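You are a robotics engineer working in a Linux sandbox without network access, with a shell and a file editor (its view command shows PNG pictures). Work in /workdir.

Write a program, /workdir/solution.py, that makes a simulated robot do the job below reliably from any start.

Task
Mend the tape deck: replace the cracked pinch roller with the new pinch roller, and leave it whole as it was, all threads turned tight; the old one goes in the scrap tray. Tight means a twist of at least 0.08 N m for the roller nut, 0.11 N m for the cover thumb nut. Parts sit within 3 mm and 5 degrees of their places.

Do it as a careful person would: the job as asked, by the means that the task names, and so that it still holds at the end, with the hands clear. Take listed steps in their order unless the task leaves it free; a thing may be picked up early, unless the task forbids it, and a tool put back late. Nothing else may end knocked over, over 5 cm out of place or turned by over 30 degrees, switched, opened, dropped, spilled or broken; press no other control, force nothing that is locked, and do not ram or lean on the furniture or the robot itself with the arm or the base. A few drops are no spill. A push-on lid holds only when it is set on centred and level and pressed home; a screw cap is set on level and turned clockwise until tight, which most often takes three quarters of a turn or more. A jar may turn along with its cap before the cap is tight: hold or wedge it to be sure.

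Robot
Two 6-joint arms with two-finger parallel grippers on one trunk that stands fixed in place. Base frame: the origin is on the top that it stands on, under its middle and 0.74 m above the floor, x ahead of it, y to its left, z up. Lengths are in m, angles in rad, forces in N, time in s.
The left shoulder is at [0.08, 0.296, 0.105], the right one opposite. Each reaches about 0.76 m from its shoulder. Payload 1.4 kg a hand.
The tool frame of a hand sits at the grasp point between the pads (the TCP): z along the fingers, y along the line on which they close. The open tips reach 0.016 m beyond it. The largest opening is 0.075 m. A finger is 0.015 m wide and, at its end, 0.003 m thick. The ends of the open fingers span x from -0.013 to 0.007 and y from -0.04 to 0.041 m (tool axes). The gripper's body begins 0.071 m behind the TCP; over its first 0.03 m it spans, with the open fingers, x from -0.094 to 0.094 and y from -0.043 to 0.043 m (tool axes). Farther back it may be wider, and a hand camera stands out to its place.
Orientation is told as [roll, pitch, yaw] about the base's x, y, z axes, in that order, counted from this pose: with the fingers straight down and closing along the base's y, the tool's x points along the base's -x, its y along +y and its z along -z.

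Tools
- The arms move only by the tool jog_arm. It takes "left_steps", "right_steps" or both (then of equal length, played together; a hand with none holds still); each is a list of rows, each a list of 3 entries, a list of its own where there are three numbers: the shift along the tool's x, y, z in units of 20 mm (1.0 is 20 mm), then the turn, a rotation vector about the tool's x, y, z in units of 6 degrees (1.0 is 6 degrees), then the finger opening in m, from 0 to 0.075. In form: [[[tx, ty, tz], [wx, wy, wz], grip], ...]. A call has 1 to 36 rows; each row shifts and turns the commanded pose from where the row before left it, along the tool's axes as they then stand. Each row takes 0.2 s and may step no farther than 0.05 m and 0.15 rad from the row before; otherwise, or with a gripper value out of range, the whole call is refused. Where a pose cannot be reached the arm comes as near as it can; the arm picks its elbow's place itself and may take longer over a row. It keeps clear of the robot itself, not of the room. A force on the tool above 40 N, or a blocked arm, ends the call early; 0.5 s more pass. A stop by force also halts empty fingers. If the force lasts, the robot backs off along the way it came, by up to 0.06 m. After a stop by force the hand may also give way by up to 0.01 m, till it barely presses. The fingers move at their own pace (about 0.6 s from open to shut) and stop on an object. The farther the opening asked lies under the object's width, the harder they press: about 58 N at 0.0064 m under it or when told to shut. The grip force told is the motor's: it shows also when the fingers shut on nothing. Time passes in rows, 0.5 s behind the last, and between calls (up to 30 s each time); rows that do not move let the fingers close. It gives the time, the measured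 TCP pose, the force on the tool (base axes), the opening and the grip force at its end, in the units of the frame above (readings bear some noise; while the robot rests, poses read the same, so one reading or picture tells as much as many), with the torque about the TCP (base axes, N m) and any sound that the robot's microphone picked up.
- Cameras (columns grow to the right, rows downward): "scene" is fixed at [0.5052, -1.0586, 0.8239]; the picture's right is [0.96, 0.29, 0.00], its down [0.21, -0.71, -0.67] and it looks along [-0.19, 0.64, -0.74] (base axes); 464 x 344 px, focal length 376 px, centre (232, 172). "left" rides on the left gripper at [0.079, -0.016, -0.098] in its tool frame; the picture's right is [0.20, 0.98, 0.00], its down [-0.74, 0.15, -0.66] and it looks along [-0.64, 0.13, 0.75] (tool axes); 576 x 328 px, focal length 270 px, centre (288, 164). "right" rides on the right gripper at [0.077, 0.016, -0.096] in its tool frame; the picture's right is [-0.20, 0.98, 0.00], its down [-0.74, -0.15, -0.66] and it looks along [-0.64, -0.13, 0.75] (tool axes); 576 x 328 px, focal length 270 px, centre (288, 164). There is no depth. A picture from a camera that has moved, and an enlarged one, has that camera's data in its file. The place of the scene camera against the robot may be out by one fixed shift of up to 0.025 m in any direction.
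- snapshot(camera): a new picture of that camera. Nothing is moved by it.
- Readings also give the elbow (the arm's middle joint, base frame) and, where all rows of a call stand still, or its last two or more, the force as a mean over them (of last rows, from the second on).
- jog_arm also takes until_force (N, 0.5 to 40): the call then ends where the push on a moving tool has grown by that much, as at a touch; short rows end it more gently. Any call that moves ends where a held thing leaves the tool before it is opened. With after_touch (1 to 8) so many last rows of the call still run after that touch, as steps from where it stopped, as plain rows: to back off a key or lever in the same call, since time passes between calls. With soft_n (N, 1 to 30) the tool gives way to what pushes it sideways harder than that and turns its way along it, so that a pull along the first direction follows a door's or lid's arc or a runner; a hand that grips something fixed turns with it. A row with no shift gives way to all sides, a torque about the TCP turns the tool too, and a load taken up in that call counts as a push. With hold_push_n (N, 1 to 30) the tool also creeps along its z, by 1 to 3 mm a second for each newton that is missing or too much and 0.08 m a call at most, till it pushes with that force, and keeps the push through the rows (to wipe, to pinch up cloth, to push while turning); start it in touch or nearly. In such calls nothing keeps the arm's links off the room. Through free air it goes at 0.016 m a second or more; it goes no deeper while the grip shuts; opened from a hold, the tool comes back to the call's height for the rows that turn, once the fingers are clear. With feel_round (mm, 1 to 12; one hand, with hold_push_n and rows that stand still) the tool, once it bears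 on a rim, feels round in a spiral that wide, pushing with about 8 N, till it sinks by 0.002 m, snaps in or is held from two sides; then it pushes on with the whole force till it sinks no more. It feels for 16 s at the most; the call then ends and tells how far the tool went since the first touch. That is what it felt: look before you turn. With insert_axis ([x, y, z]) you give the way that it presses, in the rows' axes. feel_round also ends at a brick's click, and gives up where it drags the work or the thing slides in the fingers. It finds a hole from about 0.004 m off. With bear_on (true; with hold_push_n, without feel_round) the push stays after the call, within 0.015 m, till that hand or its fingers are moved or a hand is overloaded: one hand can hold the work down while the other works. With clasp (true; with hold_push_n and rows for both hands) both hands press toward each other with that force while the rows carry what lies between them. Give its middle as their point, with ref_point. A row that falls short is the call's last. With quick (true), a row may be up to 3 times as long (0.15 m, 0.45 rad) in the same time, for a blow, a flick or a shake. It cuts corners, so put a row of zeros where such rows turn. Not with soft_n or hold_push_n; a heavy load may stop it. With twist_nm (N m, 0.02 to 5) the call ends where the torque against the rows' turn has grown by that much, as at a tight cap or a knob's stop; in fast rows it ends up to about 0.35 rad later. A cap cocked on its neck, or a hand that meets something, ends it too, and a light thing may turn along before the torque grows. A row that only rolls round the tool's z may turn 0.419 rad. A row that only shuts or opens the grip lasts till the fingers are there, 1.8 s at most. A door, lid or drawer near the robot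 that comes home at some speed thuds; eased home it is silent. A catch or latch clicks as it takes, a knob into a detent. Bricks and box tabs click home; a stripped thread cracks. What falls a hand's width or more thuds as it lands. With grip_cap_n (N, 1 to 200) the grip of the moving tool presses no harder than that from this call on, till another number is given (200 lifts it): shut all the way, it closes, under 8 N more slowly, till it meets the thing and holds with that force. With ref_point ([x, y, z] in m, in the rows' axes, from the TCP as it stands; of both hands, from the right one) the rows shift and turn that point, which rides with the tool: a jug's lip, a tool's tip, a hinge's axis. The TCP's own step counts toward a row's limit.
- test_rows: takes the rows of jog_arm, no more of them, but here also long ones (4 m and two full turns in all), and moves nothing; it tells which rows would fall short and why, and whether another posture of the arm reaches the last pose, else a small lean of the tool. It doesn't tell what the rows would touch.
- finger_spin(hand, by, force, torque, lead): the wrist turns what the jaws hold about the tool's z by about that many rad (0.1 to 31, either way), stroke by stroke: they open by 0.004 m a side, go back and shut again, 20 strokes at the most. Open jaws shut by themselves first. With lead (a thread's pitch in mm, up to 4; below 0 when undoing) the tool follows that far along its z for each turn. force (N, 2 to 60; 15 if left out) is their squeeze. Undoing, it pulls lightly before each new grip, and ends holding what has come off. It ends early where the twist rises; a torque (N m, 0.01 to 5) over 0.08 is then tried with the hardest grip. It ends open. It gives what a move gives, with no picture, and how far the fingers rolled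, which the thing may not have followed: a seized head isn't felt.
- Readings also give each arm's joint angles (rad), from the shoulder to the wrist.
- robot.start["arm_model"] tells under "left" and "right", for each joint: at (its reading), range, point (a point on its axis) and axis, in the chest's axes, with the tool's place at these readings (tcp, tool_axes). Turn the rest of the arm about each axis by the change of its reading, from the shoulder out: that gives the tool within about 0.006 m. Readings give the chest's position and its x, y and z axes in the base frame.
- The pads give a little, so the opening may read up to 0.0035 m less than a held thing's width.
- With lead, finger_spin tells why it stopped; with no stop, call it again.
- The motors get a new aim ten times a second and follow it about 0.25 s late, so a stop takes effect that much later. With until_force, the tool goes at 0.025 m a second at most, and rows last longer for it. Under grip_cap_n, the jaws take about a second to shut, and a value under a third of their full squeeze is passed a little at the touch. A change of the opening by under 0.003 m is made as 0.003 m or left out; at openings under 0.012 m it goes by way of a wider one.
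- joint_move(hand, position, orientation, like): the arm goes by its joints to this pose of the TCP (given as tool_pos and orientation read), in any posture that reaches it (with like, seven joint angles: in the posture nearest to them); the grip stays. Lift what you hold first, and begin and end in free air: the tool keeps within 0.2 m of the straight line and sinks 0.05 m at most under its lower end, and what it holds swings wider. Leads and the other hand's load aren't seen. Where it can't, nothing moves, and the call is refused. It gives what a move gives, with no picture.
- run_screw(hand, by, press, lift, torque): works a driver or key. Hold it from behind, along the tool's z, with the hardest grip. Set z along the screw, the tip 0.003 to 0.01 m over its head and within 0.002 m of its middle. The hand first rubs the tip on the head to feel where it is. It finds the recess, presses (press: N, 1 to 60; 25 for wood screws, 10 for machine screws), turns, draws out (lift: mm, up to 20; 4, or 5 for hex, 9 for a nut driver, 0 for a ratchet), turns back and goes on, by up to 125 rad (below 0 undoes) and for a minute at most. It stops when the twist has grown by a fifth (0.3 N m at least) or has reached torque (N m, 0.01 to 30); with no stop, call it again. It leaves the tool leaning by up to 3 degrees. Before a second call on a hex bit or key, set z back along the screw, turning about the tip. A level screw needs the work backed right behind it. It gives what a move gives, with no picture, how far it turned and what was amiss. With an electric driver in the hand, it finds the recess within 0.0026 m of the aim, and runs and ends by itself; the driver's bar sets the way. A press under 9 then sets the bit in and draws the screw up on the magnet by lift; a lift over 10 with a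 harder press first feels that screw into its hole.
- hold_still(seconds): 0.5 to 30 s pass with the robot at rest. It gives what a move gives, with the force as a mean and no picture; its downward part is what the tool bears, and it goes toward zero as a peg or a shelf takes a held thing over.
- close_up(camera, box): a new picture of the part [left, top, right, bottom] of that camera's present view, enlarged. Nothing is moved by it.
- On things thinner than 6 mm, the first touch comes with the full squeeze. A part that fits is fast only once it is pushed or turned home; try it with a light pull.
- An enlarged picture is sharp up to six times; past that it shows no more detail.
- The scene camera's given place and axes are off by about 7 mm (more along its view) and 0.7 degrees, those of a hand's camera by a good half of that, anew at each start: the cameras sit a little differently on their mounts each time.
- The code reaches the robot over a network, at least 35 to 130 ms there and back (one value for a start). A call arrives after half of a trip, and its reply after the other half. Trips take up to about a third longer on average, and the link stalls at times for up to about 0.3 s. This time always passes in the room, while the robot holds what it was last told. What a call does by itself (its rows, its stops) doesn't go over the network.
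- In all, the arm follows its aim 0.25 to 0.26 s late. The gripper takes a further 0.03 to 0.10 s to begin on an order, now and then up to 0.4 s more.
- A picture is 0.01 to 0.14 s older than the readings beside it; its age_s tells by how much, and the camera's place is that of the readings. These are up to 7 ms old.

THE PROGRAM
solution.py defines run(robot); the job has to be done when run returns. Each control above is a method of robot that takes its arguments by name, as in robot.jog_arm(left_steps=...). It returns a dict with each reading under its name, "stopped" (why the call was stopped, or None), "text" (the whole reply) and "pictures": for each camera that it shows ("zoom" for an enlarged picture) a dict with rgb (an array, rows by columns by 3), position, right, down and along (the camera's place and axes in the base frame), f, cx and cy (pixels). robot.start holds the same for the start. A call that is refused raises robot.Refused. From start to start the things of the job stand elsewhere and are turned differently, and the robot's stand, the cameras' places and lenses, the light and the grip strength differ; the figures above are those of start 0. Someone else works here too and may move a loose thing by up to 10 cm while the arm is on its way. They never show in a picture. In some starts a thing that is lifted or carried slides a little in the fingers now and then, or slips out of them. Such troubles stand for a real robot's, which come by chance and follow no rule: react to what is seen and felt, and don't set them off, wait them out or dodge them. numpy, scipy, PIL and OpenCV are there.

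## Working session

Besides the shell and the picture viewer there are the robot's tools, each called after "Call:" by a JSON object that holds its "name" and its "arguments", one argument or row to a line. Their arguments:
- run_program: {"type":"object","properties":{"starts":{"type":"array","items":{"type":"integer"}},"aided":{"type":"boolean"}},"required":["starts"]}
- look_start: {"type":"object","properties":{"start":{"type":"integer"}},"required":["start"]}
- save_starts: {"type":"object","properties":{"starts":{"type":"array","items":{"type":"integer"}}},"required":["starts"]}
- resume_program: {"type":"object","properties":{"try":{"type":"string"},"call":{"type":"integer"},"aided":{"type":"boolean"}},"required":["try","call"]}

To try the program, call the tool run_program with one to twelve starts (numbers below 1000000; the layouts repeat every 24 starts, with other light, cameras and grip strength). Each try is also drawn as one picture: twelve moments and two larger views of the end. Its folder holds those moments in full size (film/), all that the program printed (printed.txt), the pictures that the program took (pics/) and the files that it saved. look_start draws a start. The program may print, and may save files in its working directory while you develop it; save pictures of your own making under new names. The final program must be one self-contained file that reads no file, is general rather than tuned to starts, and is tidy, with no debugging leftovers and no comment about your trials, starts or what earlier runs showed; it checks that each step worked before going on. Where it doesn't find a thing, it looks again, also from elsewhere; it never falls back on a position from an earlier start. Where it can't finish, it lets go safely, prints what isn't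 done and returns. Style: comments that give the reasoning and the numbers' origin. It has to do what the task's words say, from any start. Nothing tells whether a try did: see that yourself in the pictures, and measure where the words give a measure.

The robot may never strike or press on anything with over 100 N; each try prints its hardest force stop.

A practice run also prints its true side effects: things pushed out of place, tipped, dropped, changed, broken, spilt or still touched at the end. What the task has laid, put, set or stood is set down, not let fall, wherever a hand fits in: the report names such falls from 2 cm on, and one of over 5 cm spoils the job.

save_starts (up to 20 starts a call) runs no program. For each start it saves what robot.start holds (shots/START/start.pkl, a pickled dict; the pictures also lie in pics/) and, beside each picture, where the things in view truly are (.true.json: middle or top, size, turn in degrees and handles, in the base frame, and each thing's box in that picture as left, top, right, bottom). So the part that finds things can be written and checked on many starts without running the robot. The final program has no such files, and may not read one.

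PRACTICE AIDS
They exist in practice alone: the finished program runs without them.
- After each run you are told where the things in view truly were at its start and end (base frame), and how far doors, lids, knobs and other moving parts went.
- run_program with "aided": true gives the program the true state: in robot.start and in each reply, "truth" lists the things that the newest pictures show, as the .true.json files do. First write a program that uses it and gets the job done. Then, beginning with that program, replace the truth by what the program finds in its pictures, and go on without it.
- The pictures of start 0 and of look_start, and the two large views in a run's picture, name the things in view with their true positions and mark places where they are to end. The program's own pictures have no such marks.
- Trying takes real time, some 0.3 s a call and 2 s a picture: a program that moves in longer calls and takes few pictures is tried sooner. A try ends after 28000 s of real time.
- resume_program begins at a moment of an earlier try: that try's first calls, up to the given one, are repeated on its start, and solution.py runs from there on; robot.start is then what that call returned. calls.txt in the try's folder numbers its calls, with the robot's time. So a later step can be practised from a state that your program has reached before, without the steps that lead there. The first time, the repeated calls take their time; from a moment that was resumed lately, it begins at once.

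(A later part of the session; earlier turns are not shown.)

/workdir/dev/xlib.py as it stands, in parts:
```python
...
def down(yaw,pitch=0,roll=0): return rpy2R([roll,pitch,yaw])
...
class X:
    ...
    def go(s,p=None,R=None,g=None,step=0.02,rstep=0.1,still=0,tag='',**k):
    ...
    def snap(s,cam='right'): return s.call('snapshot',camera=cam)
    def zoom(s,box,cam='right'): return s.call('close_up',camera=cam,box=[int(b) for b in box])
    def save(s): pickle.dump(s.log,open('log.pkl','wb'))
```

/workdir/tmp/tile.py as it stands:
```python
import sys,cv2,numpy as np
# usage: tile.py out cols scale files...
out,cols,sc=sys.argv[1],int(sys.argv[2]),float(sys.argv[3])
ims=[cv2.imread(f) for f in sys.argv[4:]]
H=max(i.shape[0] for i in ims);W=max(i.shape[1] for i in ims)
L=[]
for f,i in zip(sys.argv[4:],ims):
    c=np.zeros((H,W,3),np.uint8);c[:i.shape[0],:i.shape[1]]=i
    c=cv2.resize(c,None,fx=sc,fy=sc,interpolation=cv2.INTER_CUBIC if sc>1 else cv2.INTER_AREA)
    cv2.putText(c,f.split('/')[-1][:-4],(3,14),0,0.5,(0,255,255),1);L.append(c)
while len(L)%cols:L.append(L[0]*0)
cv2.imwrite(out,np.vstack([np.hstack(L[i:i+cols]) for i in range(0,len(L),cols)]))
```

View /workdir/tmp/a.png

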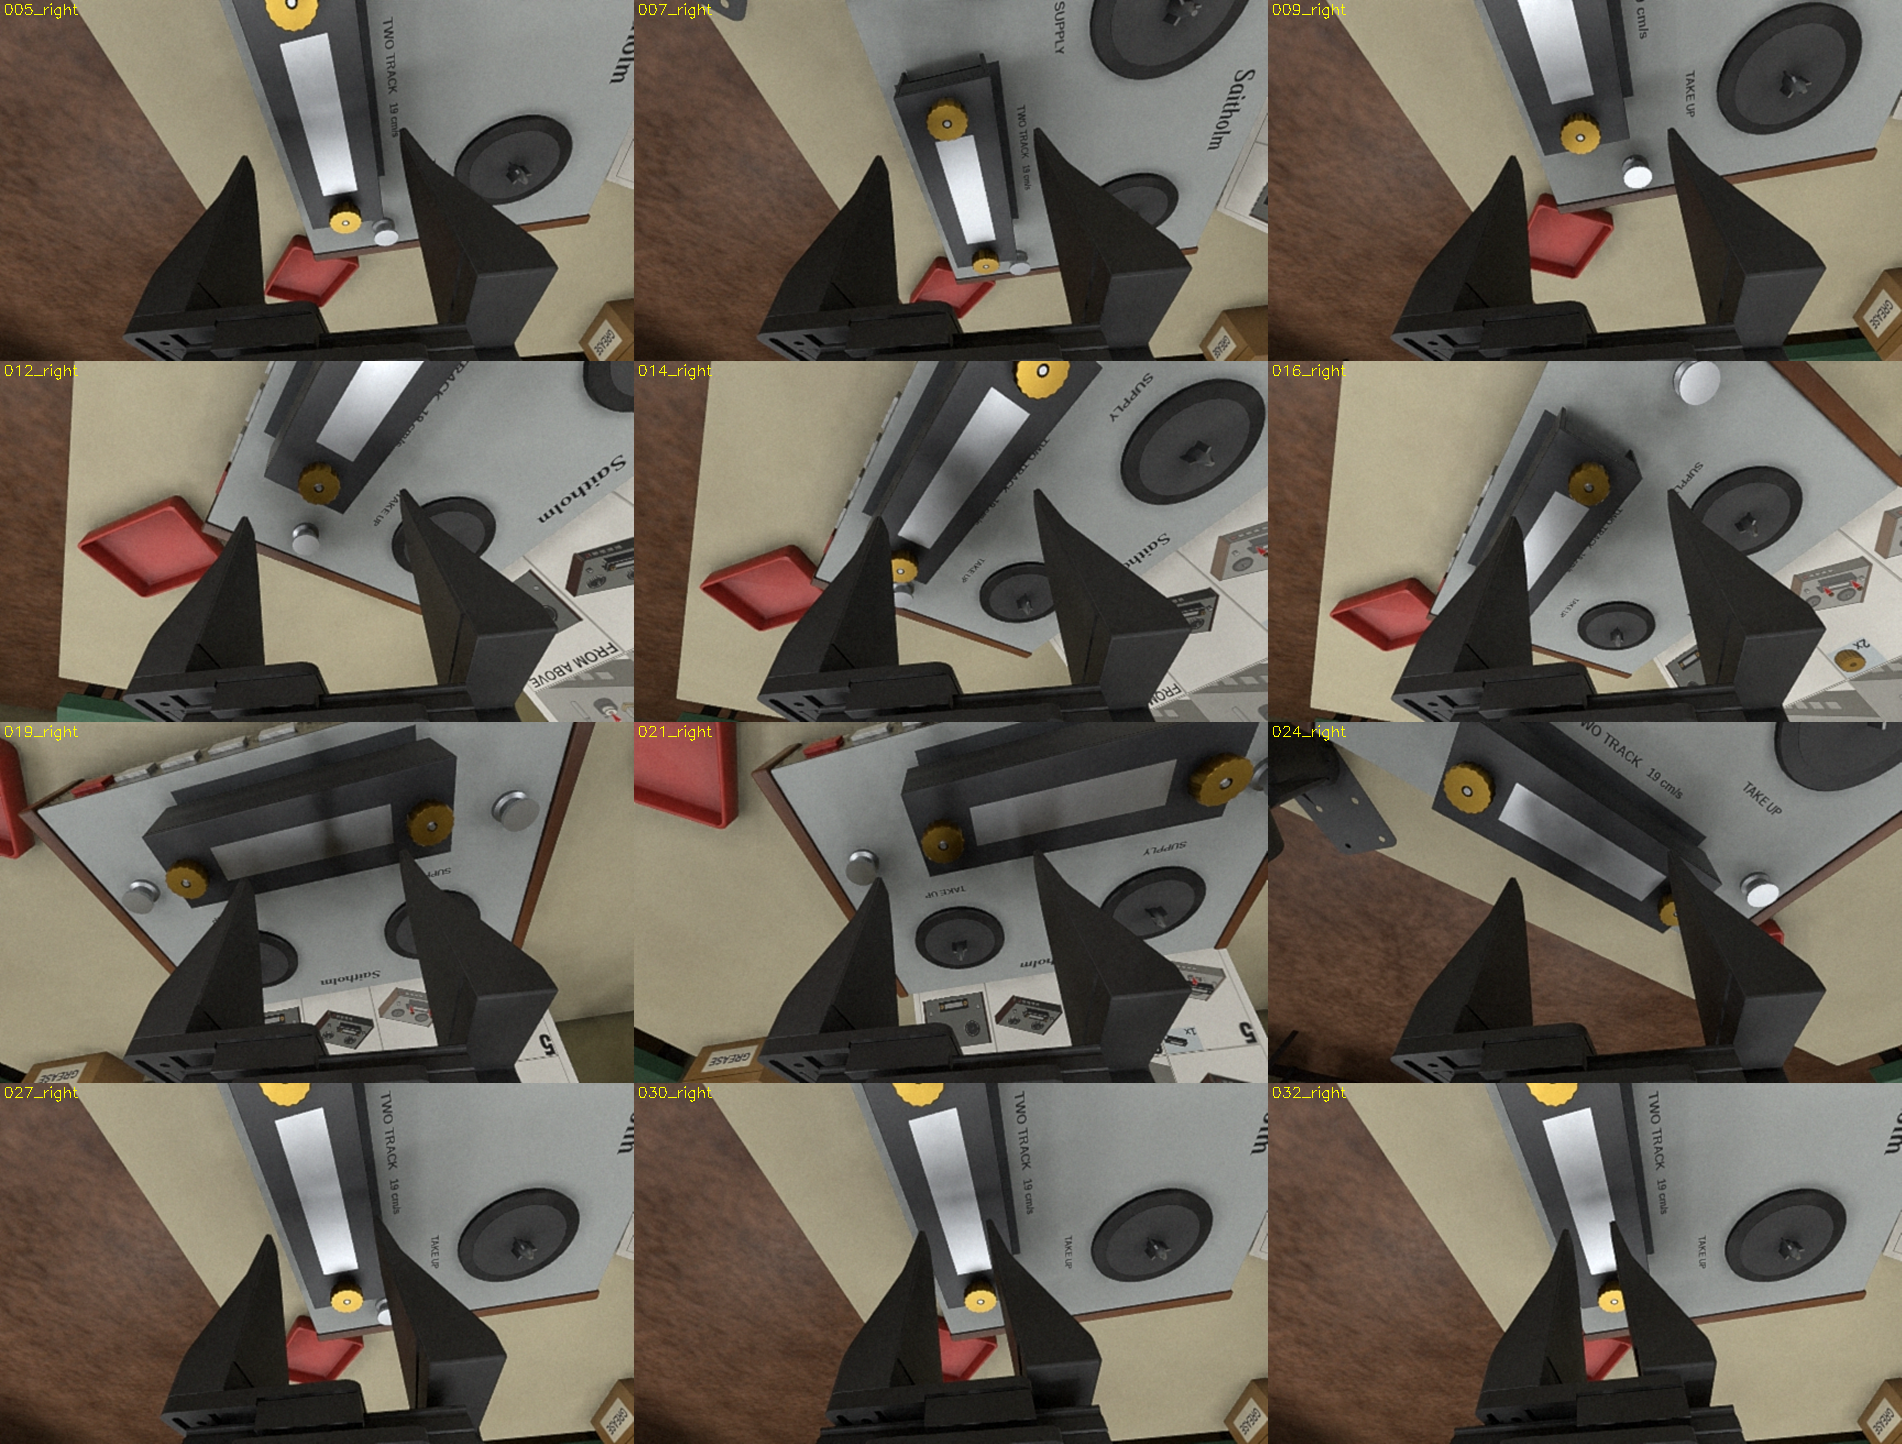

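```bash
cd /workdir
python3 - <<'E'
import json,glob,numpy as np,cv2
S=set()
for f in glob.glob('shots/*/pics/000_scene.true.json'):
    for t in json.load(open(f))['things']: S.add((t['name'],tuple(t['size'])))
for s in sorted(S):print(s)
def rect(f,z,out):
    c=json.load(open(f+'.json'));im=cv2.imread(f+'.png')
    a=np.radians(-45);ex=np.array([np.cos(a),np.sin(a),0]);ey=np.array([-np.sin(a),np.cos(a),0])
    u,v=np.meshgrid(np.arange(-200,200,.5),np.arange(250,-70,-.5))
    P=np.array([.2985,-.3805,z])+u[...,None]*ex/1e3+v[...,None]*ey/1e3-c['position']
    w=P@c['along'];x=P@c['right']/w*c['f']+c['cx']-.5;y=P@c['down']/w*c['f']+c['cy']-.5
    r=cv2.remap(im,x.astype('f4'),y.astype('f4'),cv2.INTER_CUBIC)
    for k in range(-200,200,50): cv2.line(r,(400+2*k,0),(400+2*k,640),(0,255,0),1);cv2.line(r,(0,500-2*k),(800,500-2*k),(0,255,0),1)
    cv2.imwrite(out,r)
rect('runs/004_start12/pics/006_zoom',.064,'tmp/r1.png')
rect('shots/4/pics/000_scene',.064,'tmp/r2.png')
E
python3 tmp/tile.py tmp/a.png 2 1 tmp/r1.png tmp/r2.png
```

```text
('cover thumb nut', (0.023, 0.022, 0.013))
('deck scrap', (0.122, 0.092))
('head cover', (0.172, 0.056, 0.041))
('leaflet', (0.42, 0.193, 0.265))
('new pinch roller', (0.032, 0.03, 0.013))
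('scrap tray', (0.13, 0.1, 0.025))
('tape deck', (0.364, 0.274, 0.123))
```

View /workdir/tmp/a.png

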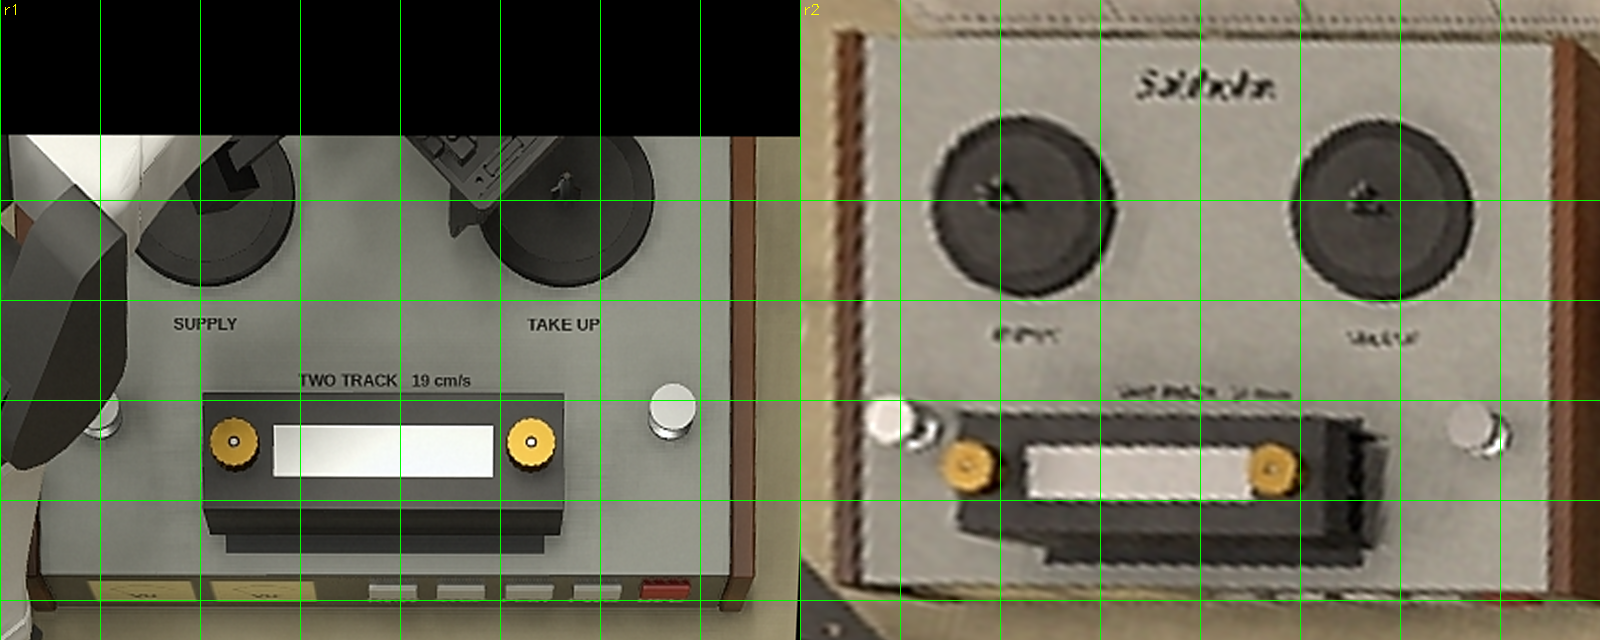

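```bash
cd /workdir; cat > tmp/trk.py <<'E'
import numpy as np,cv2,pickle
from scipy.spatial.transform import Rotation as Rot
from scipy.optimize import least_squares
from scipy.ndimage import map_coordinates
np.set_printoptions(precision=3,suppress=True,linewidth=200)
D=np.diag([-1.,1,-1])
def rpy2R(o): return Rot.from_euler('xyz',o).as_matrix()@D
def rv(R): return Rot.from_matrix(R).as_rotvec()
def ex(v): return Rot.from_rotvec(v).as_matrix()
def T(R,p):
    M=np.eye(4);M[:3,:3]=R;M[:3,3]=p;return M
inv=np.linalg.inv
def ap(M,P): return P@M[:3,:3].T+M[:3,3]
def camT(c): return T(Rot.from_matrix(np.array([c['right'],c['down'],c['along']]).T).as_matrix(),c['position'])
def proj(c,C,P):
    Q=ap(inv(C),P);return Q[...,:2]/np.maximum(Q[...,2:],1e-3)*c['f']+[c['cx']-.5,c['cy']-.5]
PAR=dict(zt=63,xi=172,xo=182,zc=65,yf=-44,yb=226,rx=90,ry=146,rr=44,rz=66,px=80,pf=-31,pb=43,pz=63.5,lx=52,ly=12,lz=110.2,cx=86,cy=28,cz=110,kx=142,ky=35,kr=11,kz=86,nr=10.8,nz=122.5,sx=70)
def seg(a,b,out,n,pol):
    a=np.array(a,float);b=np.array(b,float);s=(np.arange(n)+.5)/n*.94+.03
    return np.c_[a+s[:,None]*(b-a),np.tile((b-a)/np.linalg.norm(b-a),(n,1)),np.tile(out,(n,1)),np.full(n,pol)]
def circ(c,r,n,pol):
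    a=np.arange(n)*2*np.pi/n;o=np.c_[np.cos(a),np.sin(a),0*a]
    return np.c_[c+r*o,-o[:,1],o[:,0],0*a,o,np.full(n,pol)]
def rect(x0,x1,y0,y1,z,nx,ny,pol):
    return [seg((x0,y0,z),(x1,y0,z),(0,-1,0),nx,pol),seg((x0,y1,z),(x1,y1,z),(0,1,0),nx,pol),seg((x0,y0,z),(x0,y1,z),(-1,0,0),ny,pol),seg((x1,y0,z),(x1,y1,z),(1,0,0),ny,pol)]
def model(p,eye,cover=True):
    globals().update(p);L=[]
    for s in (-1,1):
        c=circ(np.array([s*rx,ry,rz]),rr,48,1)
        near=(c[:,6:9]*(eye*1e3-c[:,:3])).sum(1)>0;c[near,2]=zt;L.append(c)
        far=s*eye[0]*1e3<xi
        L.append(seg((s*xi,yf,zt if far else zc),(s*xi,yb,zt if far else zc),(s,0,0),40,-1))
        if far:L.append(seg((s*xo,yf,zc),(s*xo,yb,zc),(s,0,0),40,1))
        else:L.append(seg((s*xo,yf,-500),(s*xo,yb,-500),(s,0,0),40,1))
        if cover:L.append(circ(np.array([s*sx,0,nz]),nr,20,0))
        L.append(circ(np.array([s*kx,ky,kz]),kr,16,0))
    L.append(seg((-xi,yf,zt),(xi,yf,zt),(0,-1,0),50,0));L.append(seg((-xi,yb,zt),(xi,yb,zt),(0,1,0),50,0))
    L+=rect(-px,px,pf,pb,pz,30,14,1)
    if cover:
        L+=rect(-lx,lx,-ly,ly,lz,24,8,-1)
        R=rect(-cx,cx,-cy,cy,cz,30,10,1)
        for r in R: r[(r[:,6:9]*(eye*1e3-r[:,:3])).sum(1)>0,2]=-500
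        L+=R
    M=np.vstack(L);M[:,:3]/=1e3;return M
def hit_box(P,eye,lo,hi):
    d=eye-P;t0=(np.array(lo)-P)/d;t1=(np.array(hi)-P)/d
    a=np.minimum(t0,t1).max(1);b=np.maximum(t0,t1).min(1)
    return (np.maximum(a,.02)<b)&(a<1)
def fingermask(c,w):
    m=np.zeros(c['rgb'].shape[:2],np.uint8);g=cv2.GaussianBlur(c['rgb'].max(2),(0,0),1.5)
    n,l=cv2.connectedComponents((g<45).astype(np.uint8))
    k=(w-.075)/2*270
    for poly in ([(218-k/.14,135),(232-k/.14,140),(246-k/.09,270),(300,270),(300,328),(105-k/.07,328),(105-k/.07,290),(140-k/.08,230)],[(360+k/.135,110),(372+k/.135,112),(400+k/.12,155),(515+k/.07,230),(490+k/.07,328),(300,328),(300,295),(390+k/.08,290),(358+k/.13,150)]):
        cv2.fillPoly(m,[np.int32(poly)],1)
    return m
def visible(c,C,M,mask,cover=True):
    eye=C[:3,3];P=M[:,:3];uv=proj(c,C,P);H,W=c['rgb'].shape[:2]
    ok=(uv[:,0]>4)&(uv[:,0]<W-5)&(uv[:,1]>4)&(uv[:,1]<H-5)&(P[:,2]>-.1)&((P-eye)@C[:3,2]>.02)
    i=np.clip(np.round(uv).astype(int),0,[W-1,H-1]);ok&=mask[i[:,1],i[:,0]]==0
    if cover:
        ok&=~(hit_box(P,eye,(-.087,-.029,.068),(.087,.029,.111))&(P[:,2]<.1))
        for s in(-1,1): ok&=~(hit_box(P,eye,(s*.07-.012,-.012,.1),(s*.07+.012,.012,.123))&(P[:,2]<.115))
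    return ok
def normals(c,C,M):
    uv=proj(c,C,M[:,:3]);t=proj(c,C,M[:,:3]+1e-4*M[:,3:6])-uv;o=proj(c,C,M[:,:3]+1e-4*M[:,6:9])-uv
    n=np.c_[t[:,1],-t[:,0]];n/=np.linalg.norm(n,axis=1)[:,None]+1e-12;n*=np.sign((n*o).sum(1))[:,None]
    return uv,n
def search(img,uv,n,pol,rng):
    s=np.arange(-rng-1.5,rng+1.51,.5);X=uv[:,None]+s[None,:,None]*n[:,None];t=np.c_[-n[:,1],n[:,0]][:,None]
    v=sum(cv2.remap(img,(X+k*t)[...,0].astype('f4'),(X+k*t)[...,1].astype('f4'),cv2.INTER_LINEAR,borderMode=cv2.BORDER_REPLICATE) for k in(-1.5,0,1.5))/3
    d=v[:,4:]-v[:,:-4];s=s[2:-2];g=np.linalg.norm(d,axis=2)
    g=np.where(pol[:,None]*d.sum(2)<0,0,g)
    sc=g*(1-.5*(s/(rng+1))**2);i=sc[:,1:-1].argmax(1)+1;r=np.arange(len(i));a,b,cc=g[r,i-1],g[r,i],g[r,i+1]
    off=np.clip(.5*(a-cc)/np.minimum(a-2*b+cc,-1e-6),-1,1)
    return s[i]+.5*off,np.where((b>=a)&(b>=cc),b,0)
def step(C,x,piv): return T(np.eye(3),piv+x[:3])@T(ex(x[3:]),np.zeros(3))@T(np.eye(3),-piv)@C
def coarse(c,C,p,mask,piv,cover=True):
    g=cv2.GaussianBlur(np.log(c['rgb'].astype('f4').mean(2)+20),(0,0),2.5);gx=cv2.Sobel(g,cv2.CV_32F,1,0);gy=cv2.Sobel(g,cv2.CV_32F,0,1)
    m=np.hypot(gx,gy)+.15;gx=gx/m*(1-mask);gy=gy/m*(1-mask);gx=np.pad(gx,60);gy=np.pad(gy,60)
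    best=(-1,None);sh=np.stack(np.meshgrid(np.arange(-24,25,3),np.arange(-24,25,3)),-1).reshape(-1,2)
    M=model(p,C[:3,3],cover);M=M[visible(c,C,M,mask,cover)]
    for w in np.stack(np.meshgrid(*[np.radians([-6,-3,0,3,6])]*3),-1).reshape(-1,3):
        C1=step(C,np.r_[0,0,0,w],piv);uv,n=normals(c,C1,M);i=np.round(uv).astype(int)[None]+sh[:,None]+60
        i=np.clip(i,0,[gx.shape[1]-1,gx.shape[0]-1]);v=gx[i[...,1],i[...,0]]*n[:,0]+gy[i[...,1],i[...,0]]*n[:,1]
        v=np.where(M[:,9]==0,.6*abs(v),v*M[:,9]).sum(1);k=v.argmax()
        if v[k]>best[0]:best=(v[k],C1@T(np.eye(3),np.r_[-sh[k]/c['f']*.19,0]))
    return best[1]
def prep(c): return cv2.GaussianBlur(c['rgb'].astype('f4'),(0,0),.7)
def match(c,C,p,mask,rng,cover=True):
    M=model(p,C[:3,3],cover);idx=np.flatnonzero(visible(c,C,M,mask,cover));uv,n=normals(c,C,M[idx])
    d,g=search(prep(c),uv,n,M[idx,9],rng);k=g>12
    return idx[k],(uv+d[:,None]*n)[k],n[k]
def refine(c,C,p,mask,rngs=(10,6,4,3,2),cover=True):
    for rng in rngs:
        idx,q,n=match(c,C,p,mask,rng,cover);P=model(p,C[:3,3],cover)[idx,:3];piv=C[:3,3]
        r=least_squares(lambda x:((proj(c,step(C,x,piv),P)-q)*n).sum(1),np.zeros(6),loss='cauchy',f_scale=rng/4,x_scale=1e-3)
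        C=step(C,r.x,piv)
    return C,r.fun
def draw(c,C,p,mask,cover=True,S=2):
    im=cv2.resize(c['rgb'][...,::-1],None,fx=S,fy=S,interpolation=cv2.INTER_CUBIC);M=model(p,C[:3,3],cover);M=M[visible(c,C,M,mask,cover)]
    for u in proj(c,C,M[:,:3]): cv2.circle(im,tuple(np.int32(((u+.5)*S-.5)*16)),20,(0,255,0),-1,cv2.LINE_AA,4)
    return im
DECK=T(ex([0,0,np.radians(-45)]),[.2985,-.3805,0])
def shots(f,cam='right'):
    out=[];last=None
    for name,k,r,p,R in pickle.load(open(f,'rb')):
        if 'right_tool_pos' in r:last=r
        if name=='snapshot' and cam in r['pictures']: out.append((r['pictures'][cam],last))
    return out
E
cat > tmp/ba.py <<'E'
from trk import *
S=shots('runs/005_start0/log.pkl')[:10];p=dict(PAR);Cs=[];masks=[]
for c,r in S:
    C=inv(DECK)@camT(c);m=fingermask(c,r['right_width']);piv=ap(inv(DECK),np.array(r['right_tool_pos']))
    C=coarse(c,C,p,m,piv);C,f=refine(c,C,p,m,(10,8,6));Cs.append(C);masks.append(m)
names=[k for k in p if k not in('sx','cz')]
for rng in (6,5,4,3,2,2):
    mt=[match(c,C,p,m,rng) for (c,r),C,m in zip(S,Cs,masks)]
    def res(x):
        pp=dict(p);pp.update({k:p[k]+v for k,v in zip(names,x)});o=[]
        for j,((c,r),C,(idx,q,n)) in enumerate(zip(S,Cs,mt)):
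            o.append(((proj(c,step(C,x[len(names)+6*j:][:6]/1e3,C[:3,3]),model(pp,C[:3,3])[idx,:3])-q)*n).sum(1))
        return np.r_[np.concatenate(o),x[:len(names)]*.1]
    r=least_squares(res,np.zeros(len(names)+6*len(S)),loss='cauchy',f_scale=rng/5,max_nfev=12)
    p.update({k:round(float(p[k]+v),2) for k,v in zip(names,r.x)});Cs=[step(C,r.x[len(names)+6*j:][:6]/1e3,C[:3,3]) for j,C in enumerate(Cs)]
    print(rng,np.median(abs(r.fun)),p)
for j,((c,r),C,m) in enumerate(zip(S,Cs,masks)):
    cv2.imwrite(f'tmp/d{j}.png',draw(c,C,p,m))
    H=T(rpy2R(r['right_orientation']),r['right_tool_pos']);Ht=DECK@C@inv(camT(c))@H
    print(j,np.array(r['right_joint angles']),'dp',(Ht[:3,3]-H[:3,3])*1e3,'dr',np.degrees(rv(Ht[:3,:3]@H[:3,:3].T)),'tool',np.degrees(rv(H[:3,:3].T@Ht[:3,:3])))
print(inv(H)@camT(c))
E
time PYTHONPATH=tmp python3 tmp/ba.py; python3 tmp/tile.py tmp/a.png 2 0.8 tmp/d{1,2,5,6}.png
```

```text
Traceback (most recent call last):
  File "/workdir/tmp/ba.py", line 1, in <module>
    from trk import *
  File "/workdir/tmp/trk.py", line 1, in <module>
    import numpy as np,cv2,pickle
ModuleNotFoundError: No module named 'cv2'

real	0m0.197s
user	0m0.230s
sys	0m0.020s
[ WARN:0@0.012] global loadsave.cpp:275 findDecoder imread_('tmp/d1.png'): can't open/read file: check file path/integrity
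[ WARN:0@0.012] global loadsave.cpp:275 findDecoder imread_('tmp/d2.png'): can't open/read file: check file path/integrity
[ WARN:0@0.012] global loadsave.cpp:275 findDecoder imread_('tmp/d5.png'): can't open/read file: check file path/integrity
[ WARN:0@0.012] global loadsave.cpp:275 findDecoder imread_('tmp/d6.png'): can't open/read file: check file path/integrity
Traceback (most recent call last):
  File "/workdir/tmp/tile.py", line 5, in <module>
    H=max(i.shape[0] for i in ims);W=max(i.shape[1] for i in ims)
  File "/workdir/tmp/tile.py", line 5, in <genexpr>
    H=max(i.shape[0] for i in ims);W=max(i.shape[1] for i in ims)
          ^^^^^^^
AttributeError: 'NoneType' object has no attribute 'shape'
```

View /workdir/tmp/a.png

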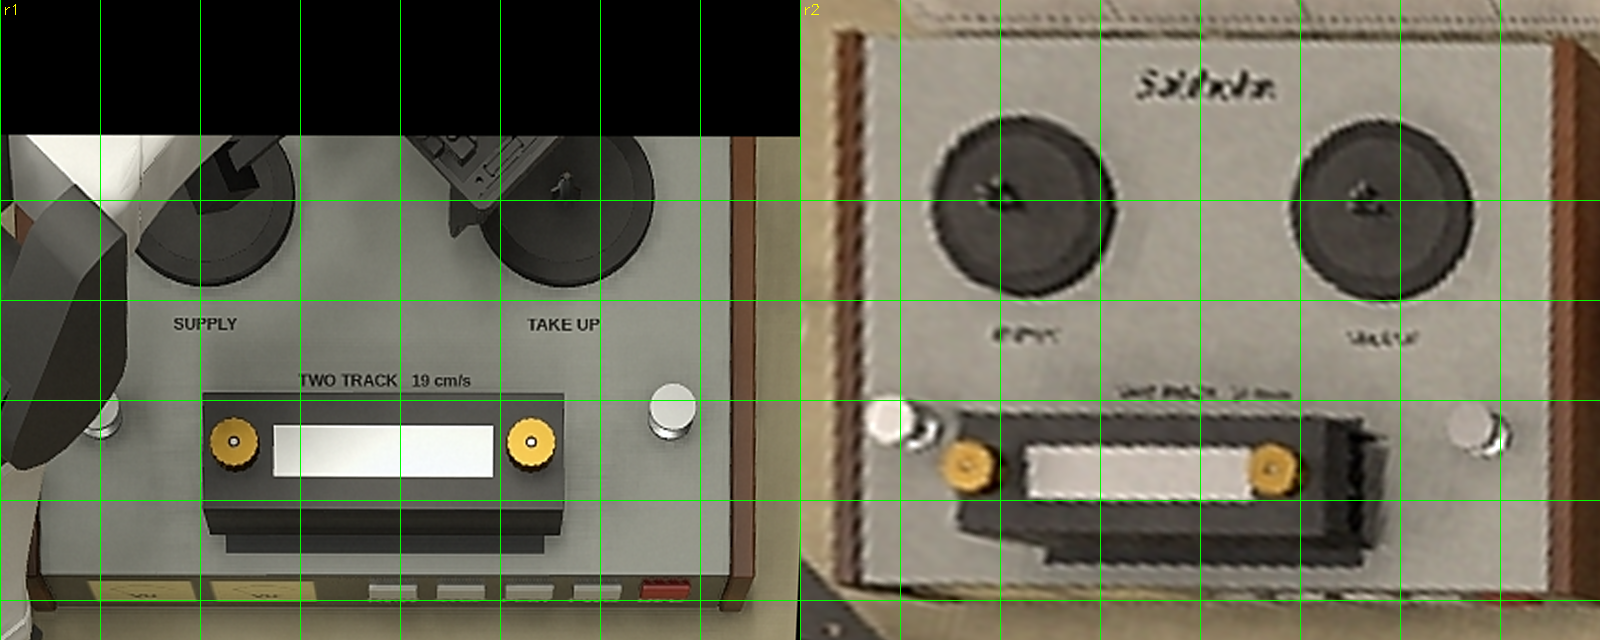

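```bash
cd /workdir; time python3 tmp/ba.py && python3 tmp/tile.py tmp/a.png 2 0.8 tmp/d{1,2,5,6}.png
```

```text
6 0.3532201674039481 {'zt': 63.66, 'xi': 171.35, 'xo': 183.63, 'zc': 65.01, 'yf': -44.49, 'yb': 227.82, 'rx': 89.01, 'ry': 141.86, 'rr': 43.89, 'rz': 69.33, 'px': 80.16, 'pf': -34.21, 'pb': 38.75, 'pz': 63.57, 'lx': 51.97, 'ly': 12.15, 'lz': 111.33, 'cx': 85.06, 'cy': 28.14, 'cz': 110, 'kx': 140.72, 'ky': 31.26, 'kr': 10.23, 'kz': 83.52, 'nr': 11.14, 'nz': 122.92, 'sx': 70}
5 0.09439500948782224 {'zt': 68.36, 'xi': 169.23, 'xo': 181.51, 'zc': 69.61, 'yf': -46.44, 'yb': 222.24, 'rx': 88.02, 'ry': 138.2, 'rr': 43.54, 'rz': 73.34, 'px': 78.25, 'pf': -36.02, 'pb': 36.92, 'pz': 68.47, 'lx': 52.06, 'ly': 12.18, 'lz': 111.22, 'cx': 85.93, 'cy': 28.04, 'cz': 110, 'kx': 139.77, 'ky': 29.95, 'kr': 11.01, 'kz': 85.76, 'nr': 11.17, 'nz': 123.48, 'sx': 70}
4 0.08392583953396066 {'zt': 68.59, 'xi': 169.1, 'xo': 181.38, 'zc': 69.85, 'yf': -46.58, 'yb': 221.73, 'rx': 87.96, 'ry': 137.9, 'rr': 43.53, 'rz': 73.52, 'px': 78.21, 'pf': -36.16, 'pb': 36.86, 'pz': 68.68, 'lx': 52.11, 'ly': 12.19, 'lz': 111.1, 'cx': 85.97, 'cy': 28.0, 'cz': 110, 'kx': 139.84, 'ky': 29.91, 'kr': 11.05, 'kz': 85.73, 'nr': 11.17, 'nz': 123.41, 'sx': 70}
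3 0.08162875383731982 {'zt': 68.58, 'xi': 169.16, 'xo': 181.45, 'zc': 69.83, 'yf': -46.59, 'yb': 221.75, 'rx': 88.0, 'ry': 137.97, 'rr': 43.56, 'rz': 73.49, 'px': 78.25, 'pf': -36.18, 'pb': 36.88, 'pz': 68.65, 'lx': 52.13, 'ly': 12.19, 'lz': 111.1, 'cx': 86.01, 'cy': 28.0, 'cz': 110, 'kx': 139.92, 'ky': 29.96, 'kr': 11.04, 'kz': 85.7, 'nr': 11.15, 'nz': 123.43, 'sx': 70}
2 0.07665724350852844 {'zt': 68.58, 'xi': 169.15, 'xo': 181.42, 'zc': 69.85, 'yf': -46.58, 'yb': 221.73, 'rx': 88.0, 'ry': 137.95, 'rr': 43.55, 'rz': 73.52, 'px': 78.23, 'pf': -36.19, 'pb': 36.88, 'pz': 68.7, 'lx': 52.13, 'ly': 12.19, 'lz': 111.09, 'cx': 86.0, 'cy': 28.0, 'cz': 110, 'kx': 139.88, 'ky': 29.95, 'kr': 11.02, 'kz': 85.74, 'nr': 11.13, 'nz': 123.43, 'sx': 70}
2 0.07653166466633915 {'zt': 68.58, 'xi': 169.14, 'xo': 181.4, 'zc': 69.85, 'yf': -46.58, 'yb': 221.68, 'rx': 88.0, 'ry': 137.95, 'rr': 43.56, 'rz': 73.5, 'px': 78.22, 'pf': -36.2, 'pb': 36.87, 'pz': 68.73, 'lx': 52.13, 'ly': 12.19, 'lz': 111.09, 'cx': 85.98, 'cy': 27.99, 'cz': 110, 'kx': 139.87, 'ky': 29.94, 'kr': 11.02, 'kz': 85.74, 'nr': 11.13, 'nz': 123.42, 'sx': 70}
0 [-0.398  0.066  0.     1.62   1.463  1.56   0.379] dp [-5.112  5.991 10.392] dr [ 0.995  0.965 -1.731] tool [-0.054  1.374  1.74 ]
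1 [-0.281 -0.147  0.     1.812  1.468  1.562  0.501] dp [-5.049  5.751 10.094] dr [ 0.772  0.942 -1.697] tool [0.119 1.192 1.711]
2 [-0.463  0.326  0.     1.299  1.506  1.564  0.326] dp [-3.847  8.052 10.346] dr [ 1.082  0.853 -1.553] tool [-0.143  1.355  1.567]
3 [-0.382  0.339  0.     1.279  1.513  1.564 -0.36 ] dp [-7.152  0.462  9.529] dr [ 1.109  0.784 -1.841] tool [-1.069  0.802  1.857]
4 [-0.29   0.105  0.     1.581  1.471  1.564 -0.293] dp [-7.091 -0.036  9.788] dr [ 0.963  0.899 -1.758] tool [-0.991  0.874  1.755]
5 [-0.145 -0.115  0.     1.798  1.468  1.56  -0.148] dp [-7.213 -0.602  9.573] dr [ 0.66   0.952 -1.744] tool [-0.675  0.933  1.749]
6 [-0.175  0.003  0.     1.691  1.463  1.564 -0.953] dp [-4.793 -4.322  9.25 ] dr [ 1.058  0.905 -1.545] tool [-1.391 -0.122  1.541]
7 [-0.293  0.234  0.     1.421  1.48   1.566 -1.077] dp [-4.065 -3.727  8.737] dr [ 1.31   0.764 -1.464] tool [-1.455 -0.374  1.479]
8 [-0.475  0.014  0.     1.674  1.464  1.566  1.073] dp [ 1.031 10.684  9.997] dr [ 1.149  1.263 -1.348] tool [1.221 1.187 1.354]
9 [-0.403  0.077  0.     1.609  1.464  1.566  0.398] dp [-4.567  6.291 10.329] dr [ 0.919  0.864 -1.851] tool [-0.038  1.257  1.853]
[[-0.202 -0.739 -0.643  0.078]
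 [ 0.979 -0.153 -0.132  0.015]
 [-0.001 -0.656  0.755 -0.096]
 [ 0.     0.     0.     1.   ]]
real	0m41.657s
user	0m45.749s
sys	0m0.360s
```

View /workdir/tmp/a.png

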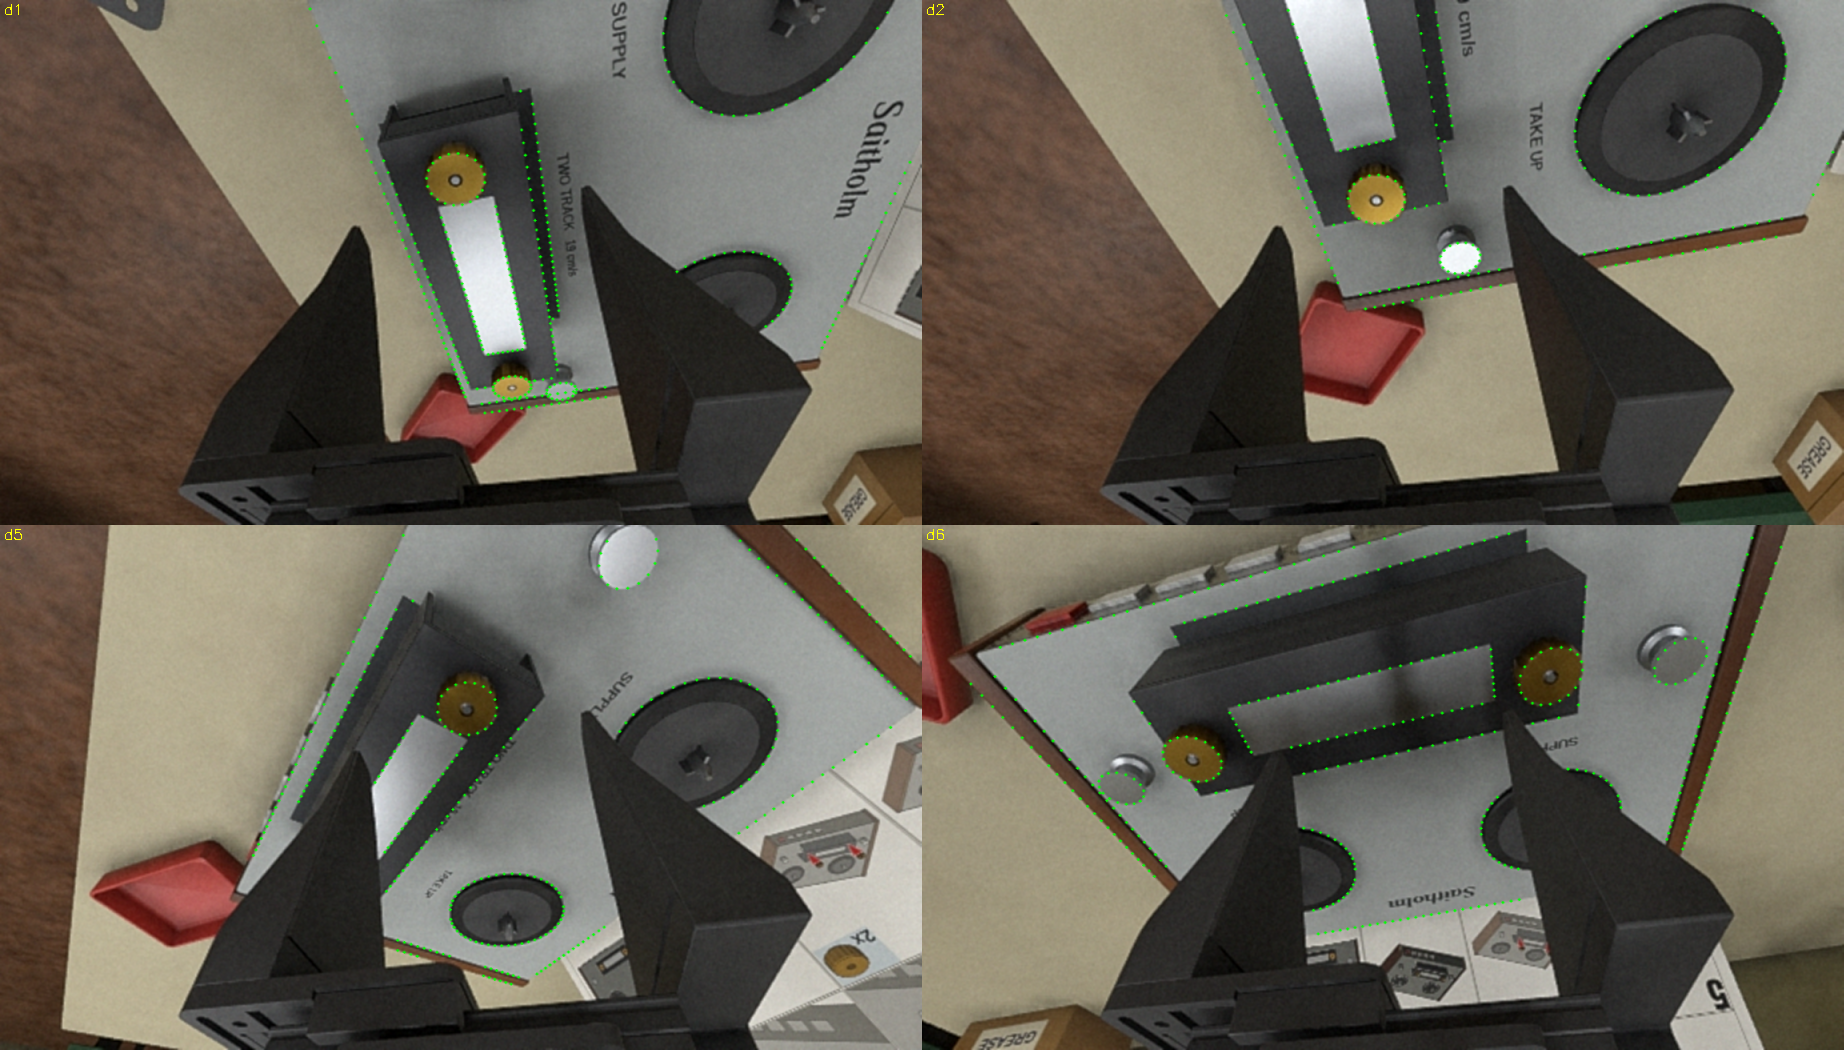

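```bash
cd /workdir; cat > dev/e2.py <<'E'
def run(robot):
    x=X(robot)
    try:
        x.go([x.p[0],x.p[1],0.16]);
        if x.p[1]<-0.5:x.go([0.22,-0.42,0.165],down(np.radians(-20)))
        for p,yaw in [((.298,-.38,.16),-45),((.249,-.331,.16),-45),((.348,-.43,.16),-45),((.348,-.43,.16),0),((.348,-.43,.16),45),((.298,-.38,.16),45),((.249,-.331,.16),45),((.249,-.331,.16),0),((.298,-.38,.16),-90),((.3,-.25,.14),-45),((.3,-.25,.12),0)]:
            x.go(p,down(np.radians(yaw)),still=2)
            r=x.snap()
        x.go((.18,-.12,.15),down(np.radians(60)));x.go((.18,-.08,.08),down(np.radians(90)),still=2)
        for g in (0.075,0.06,0.045,0.03,0.015,0.0):
            x.go(g=g,still=3);x.snap();x.zoom([200,90,392,200])
    finally: x.save()
E
cat dev/xlib.py dev/e2.py > solution.py; python3 - <<'E'
import sys;sys.path.insert(0,'tmp')
from trk import *
import os
for s in range(8):
    d=pickle.load(open(f'shots/{s}/start.pkl','rb'));H=T(rpy2R(d['right_orientation']),d['right_tool_pos']);M=inv(H)@camT(d['pictures']['right']);print(M[:3,3]*1e3,np.degrees(rv(M[:3,:3])))
E
```

```text
[ 77.883  15.78  -96.337] [-29.599 -36.139  96.842]
[ 78.88   15.578 -97.914] [-29.449 -36.165  96.769]
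[ 78.358  15.844 -97.567] [-29.508 -36.203  96.77 ]
[ 78.965  15.773 -97.752] [-29.471 -36.207  96.851]
[ 78.361  16.375 -97.839] [-29.631 -36.255  96.758]
[ 78.441  15.708 -97.746] [-29.391 -36.18   96.831]
[ 78.214  16.646 -97.37 ] [-29.585 -36.216  96.825]
[ 79.225  16.694 -97.801] [-29.563 -36.24   96.901]
```

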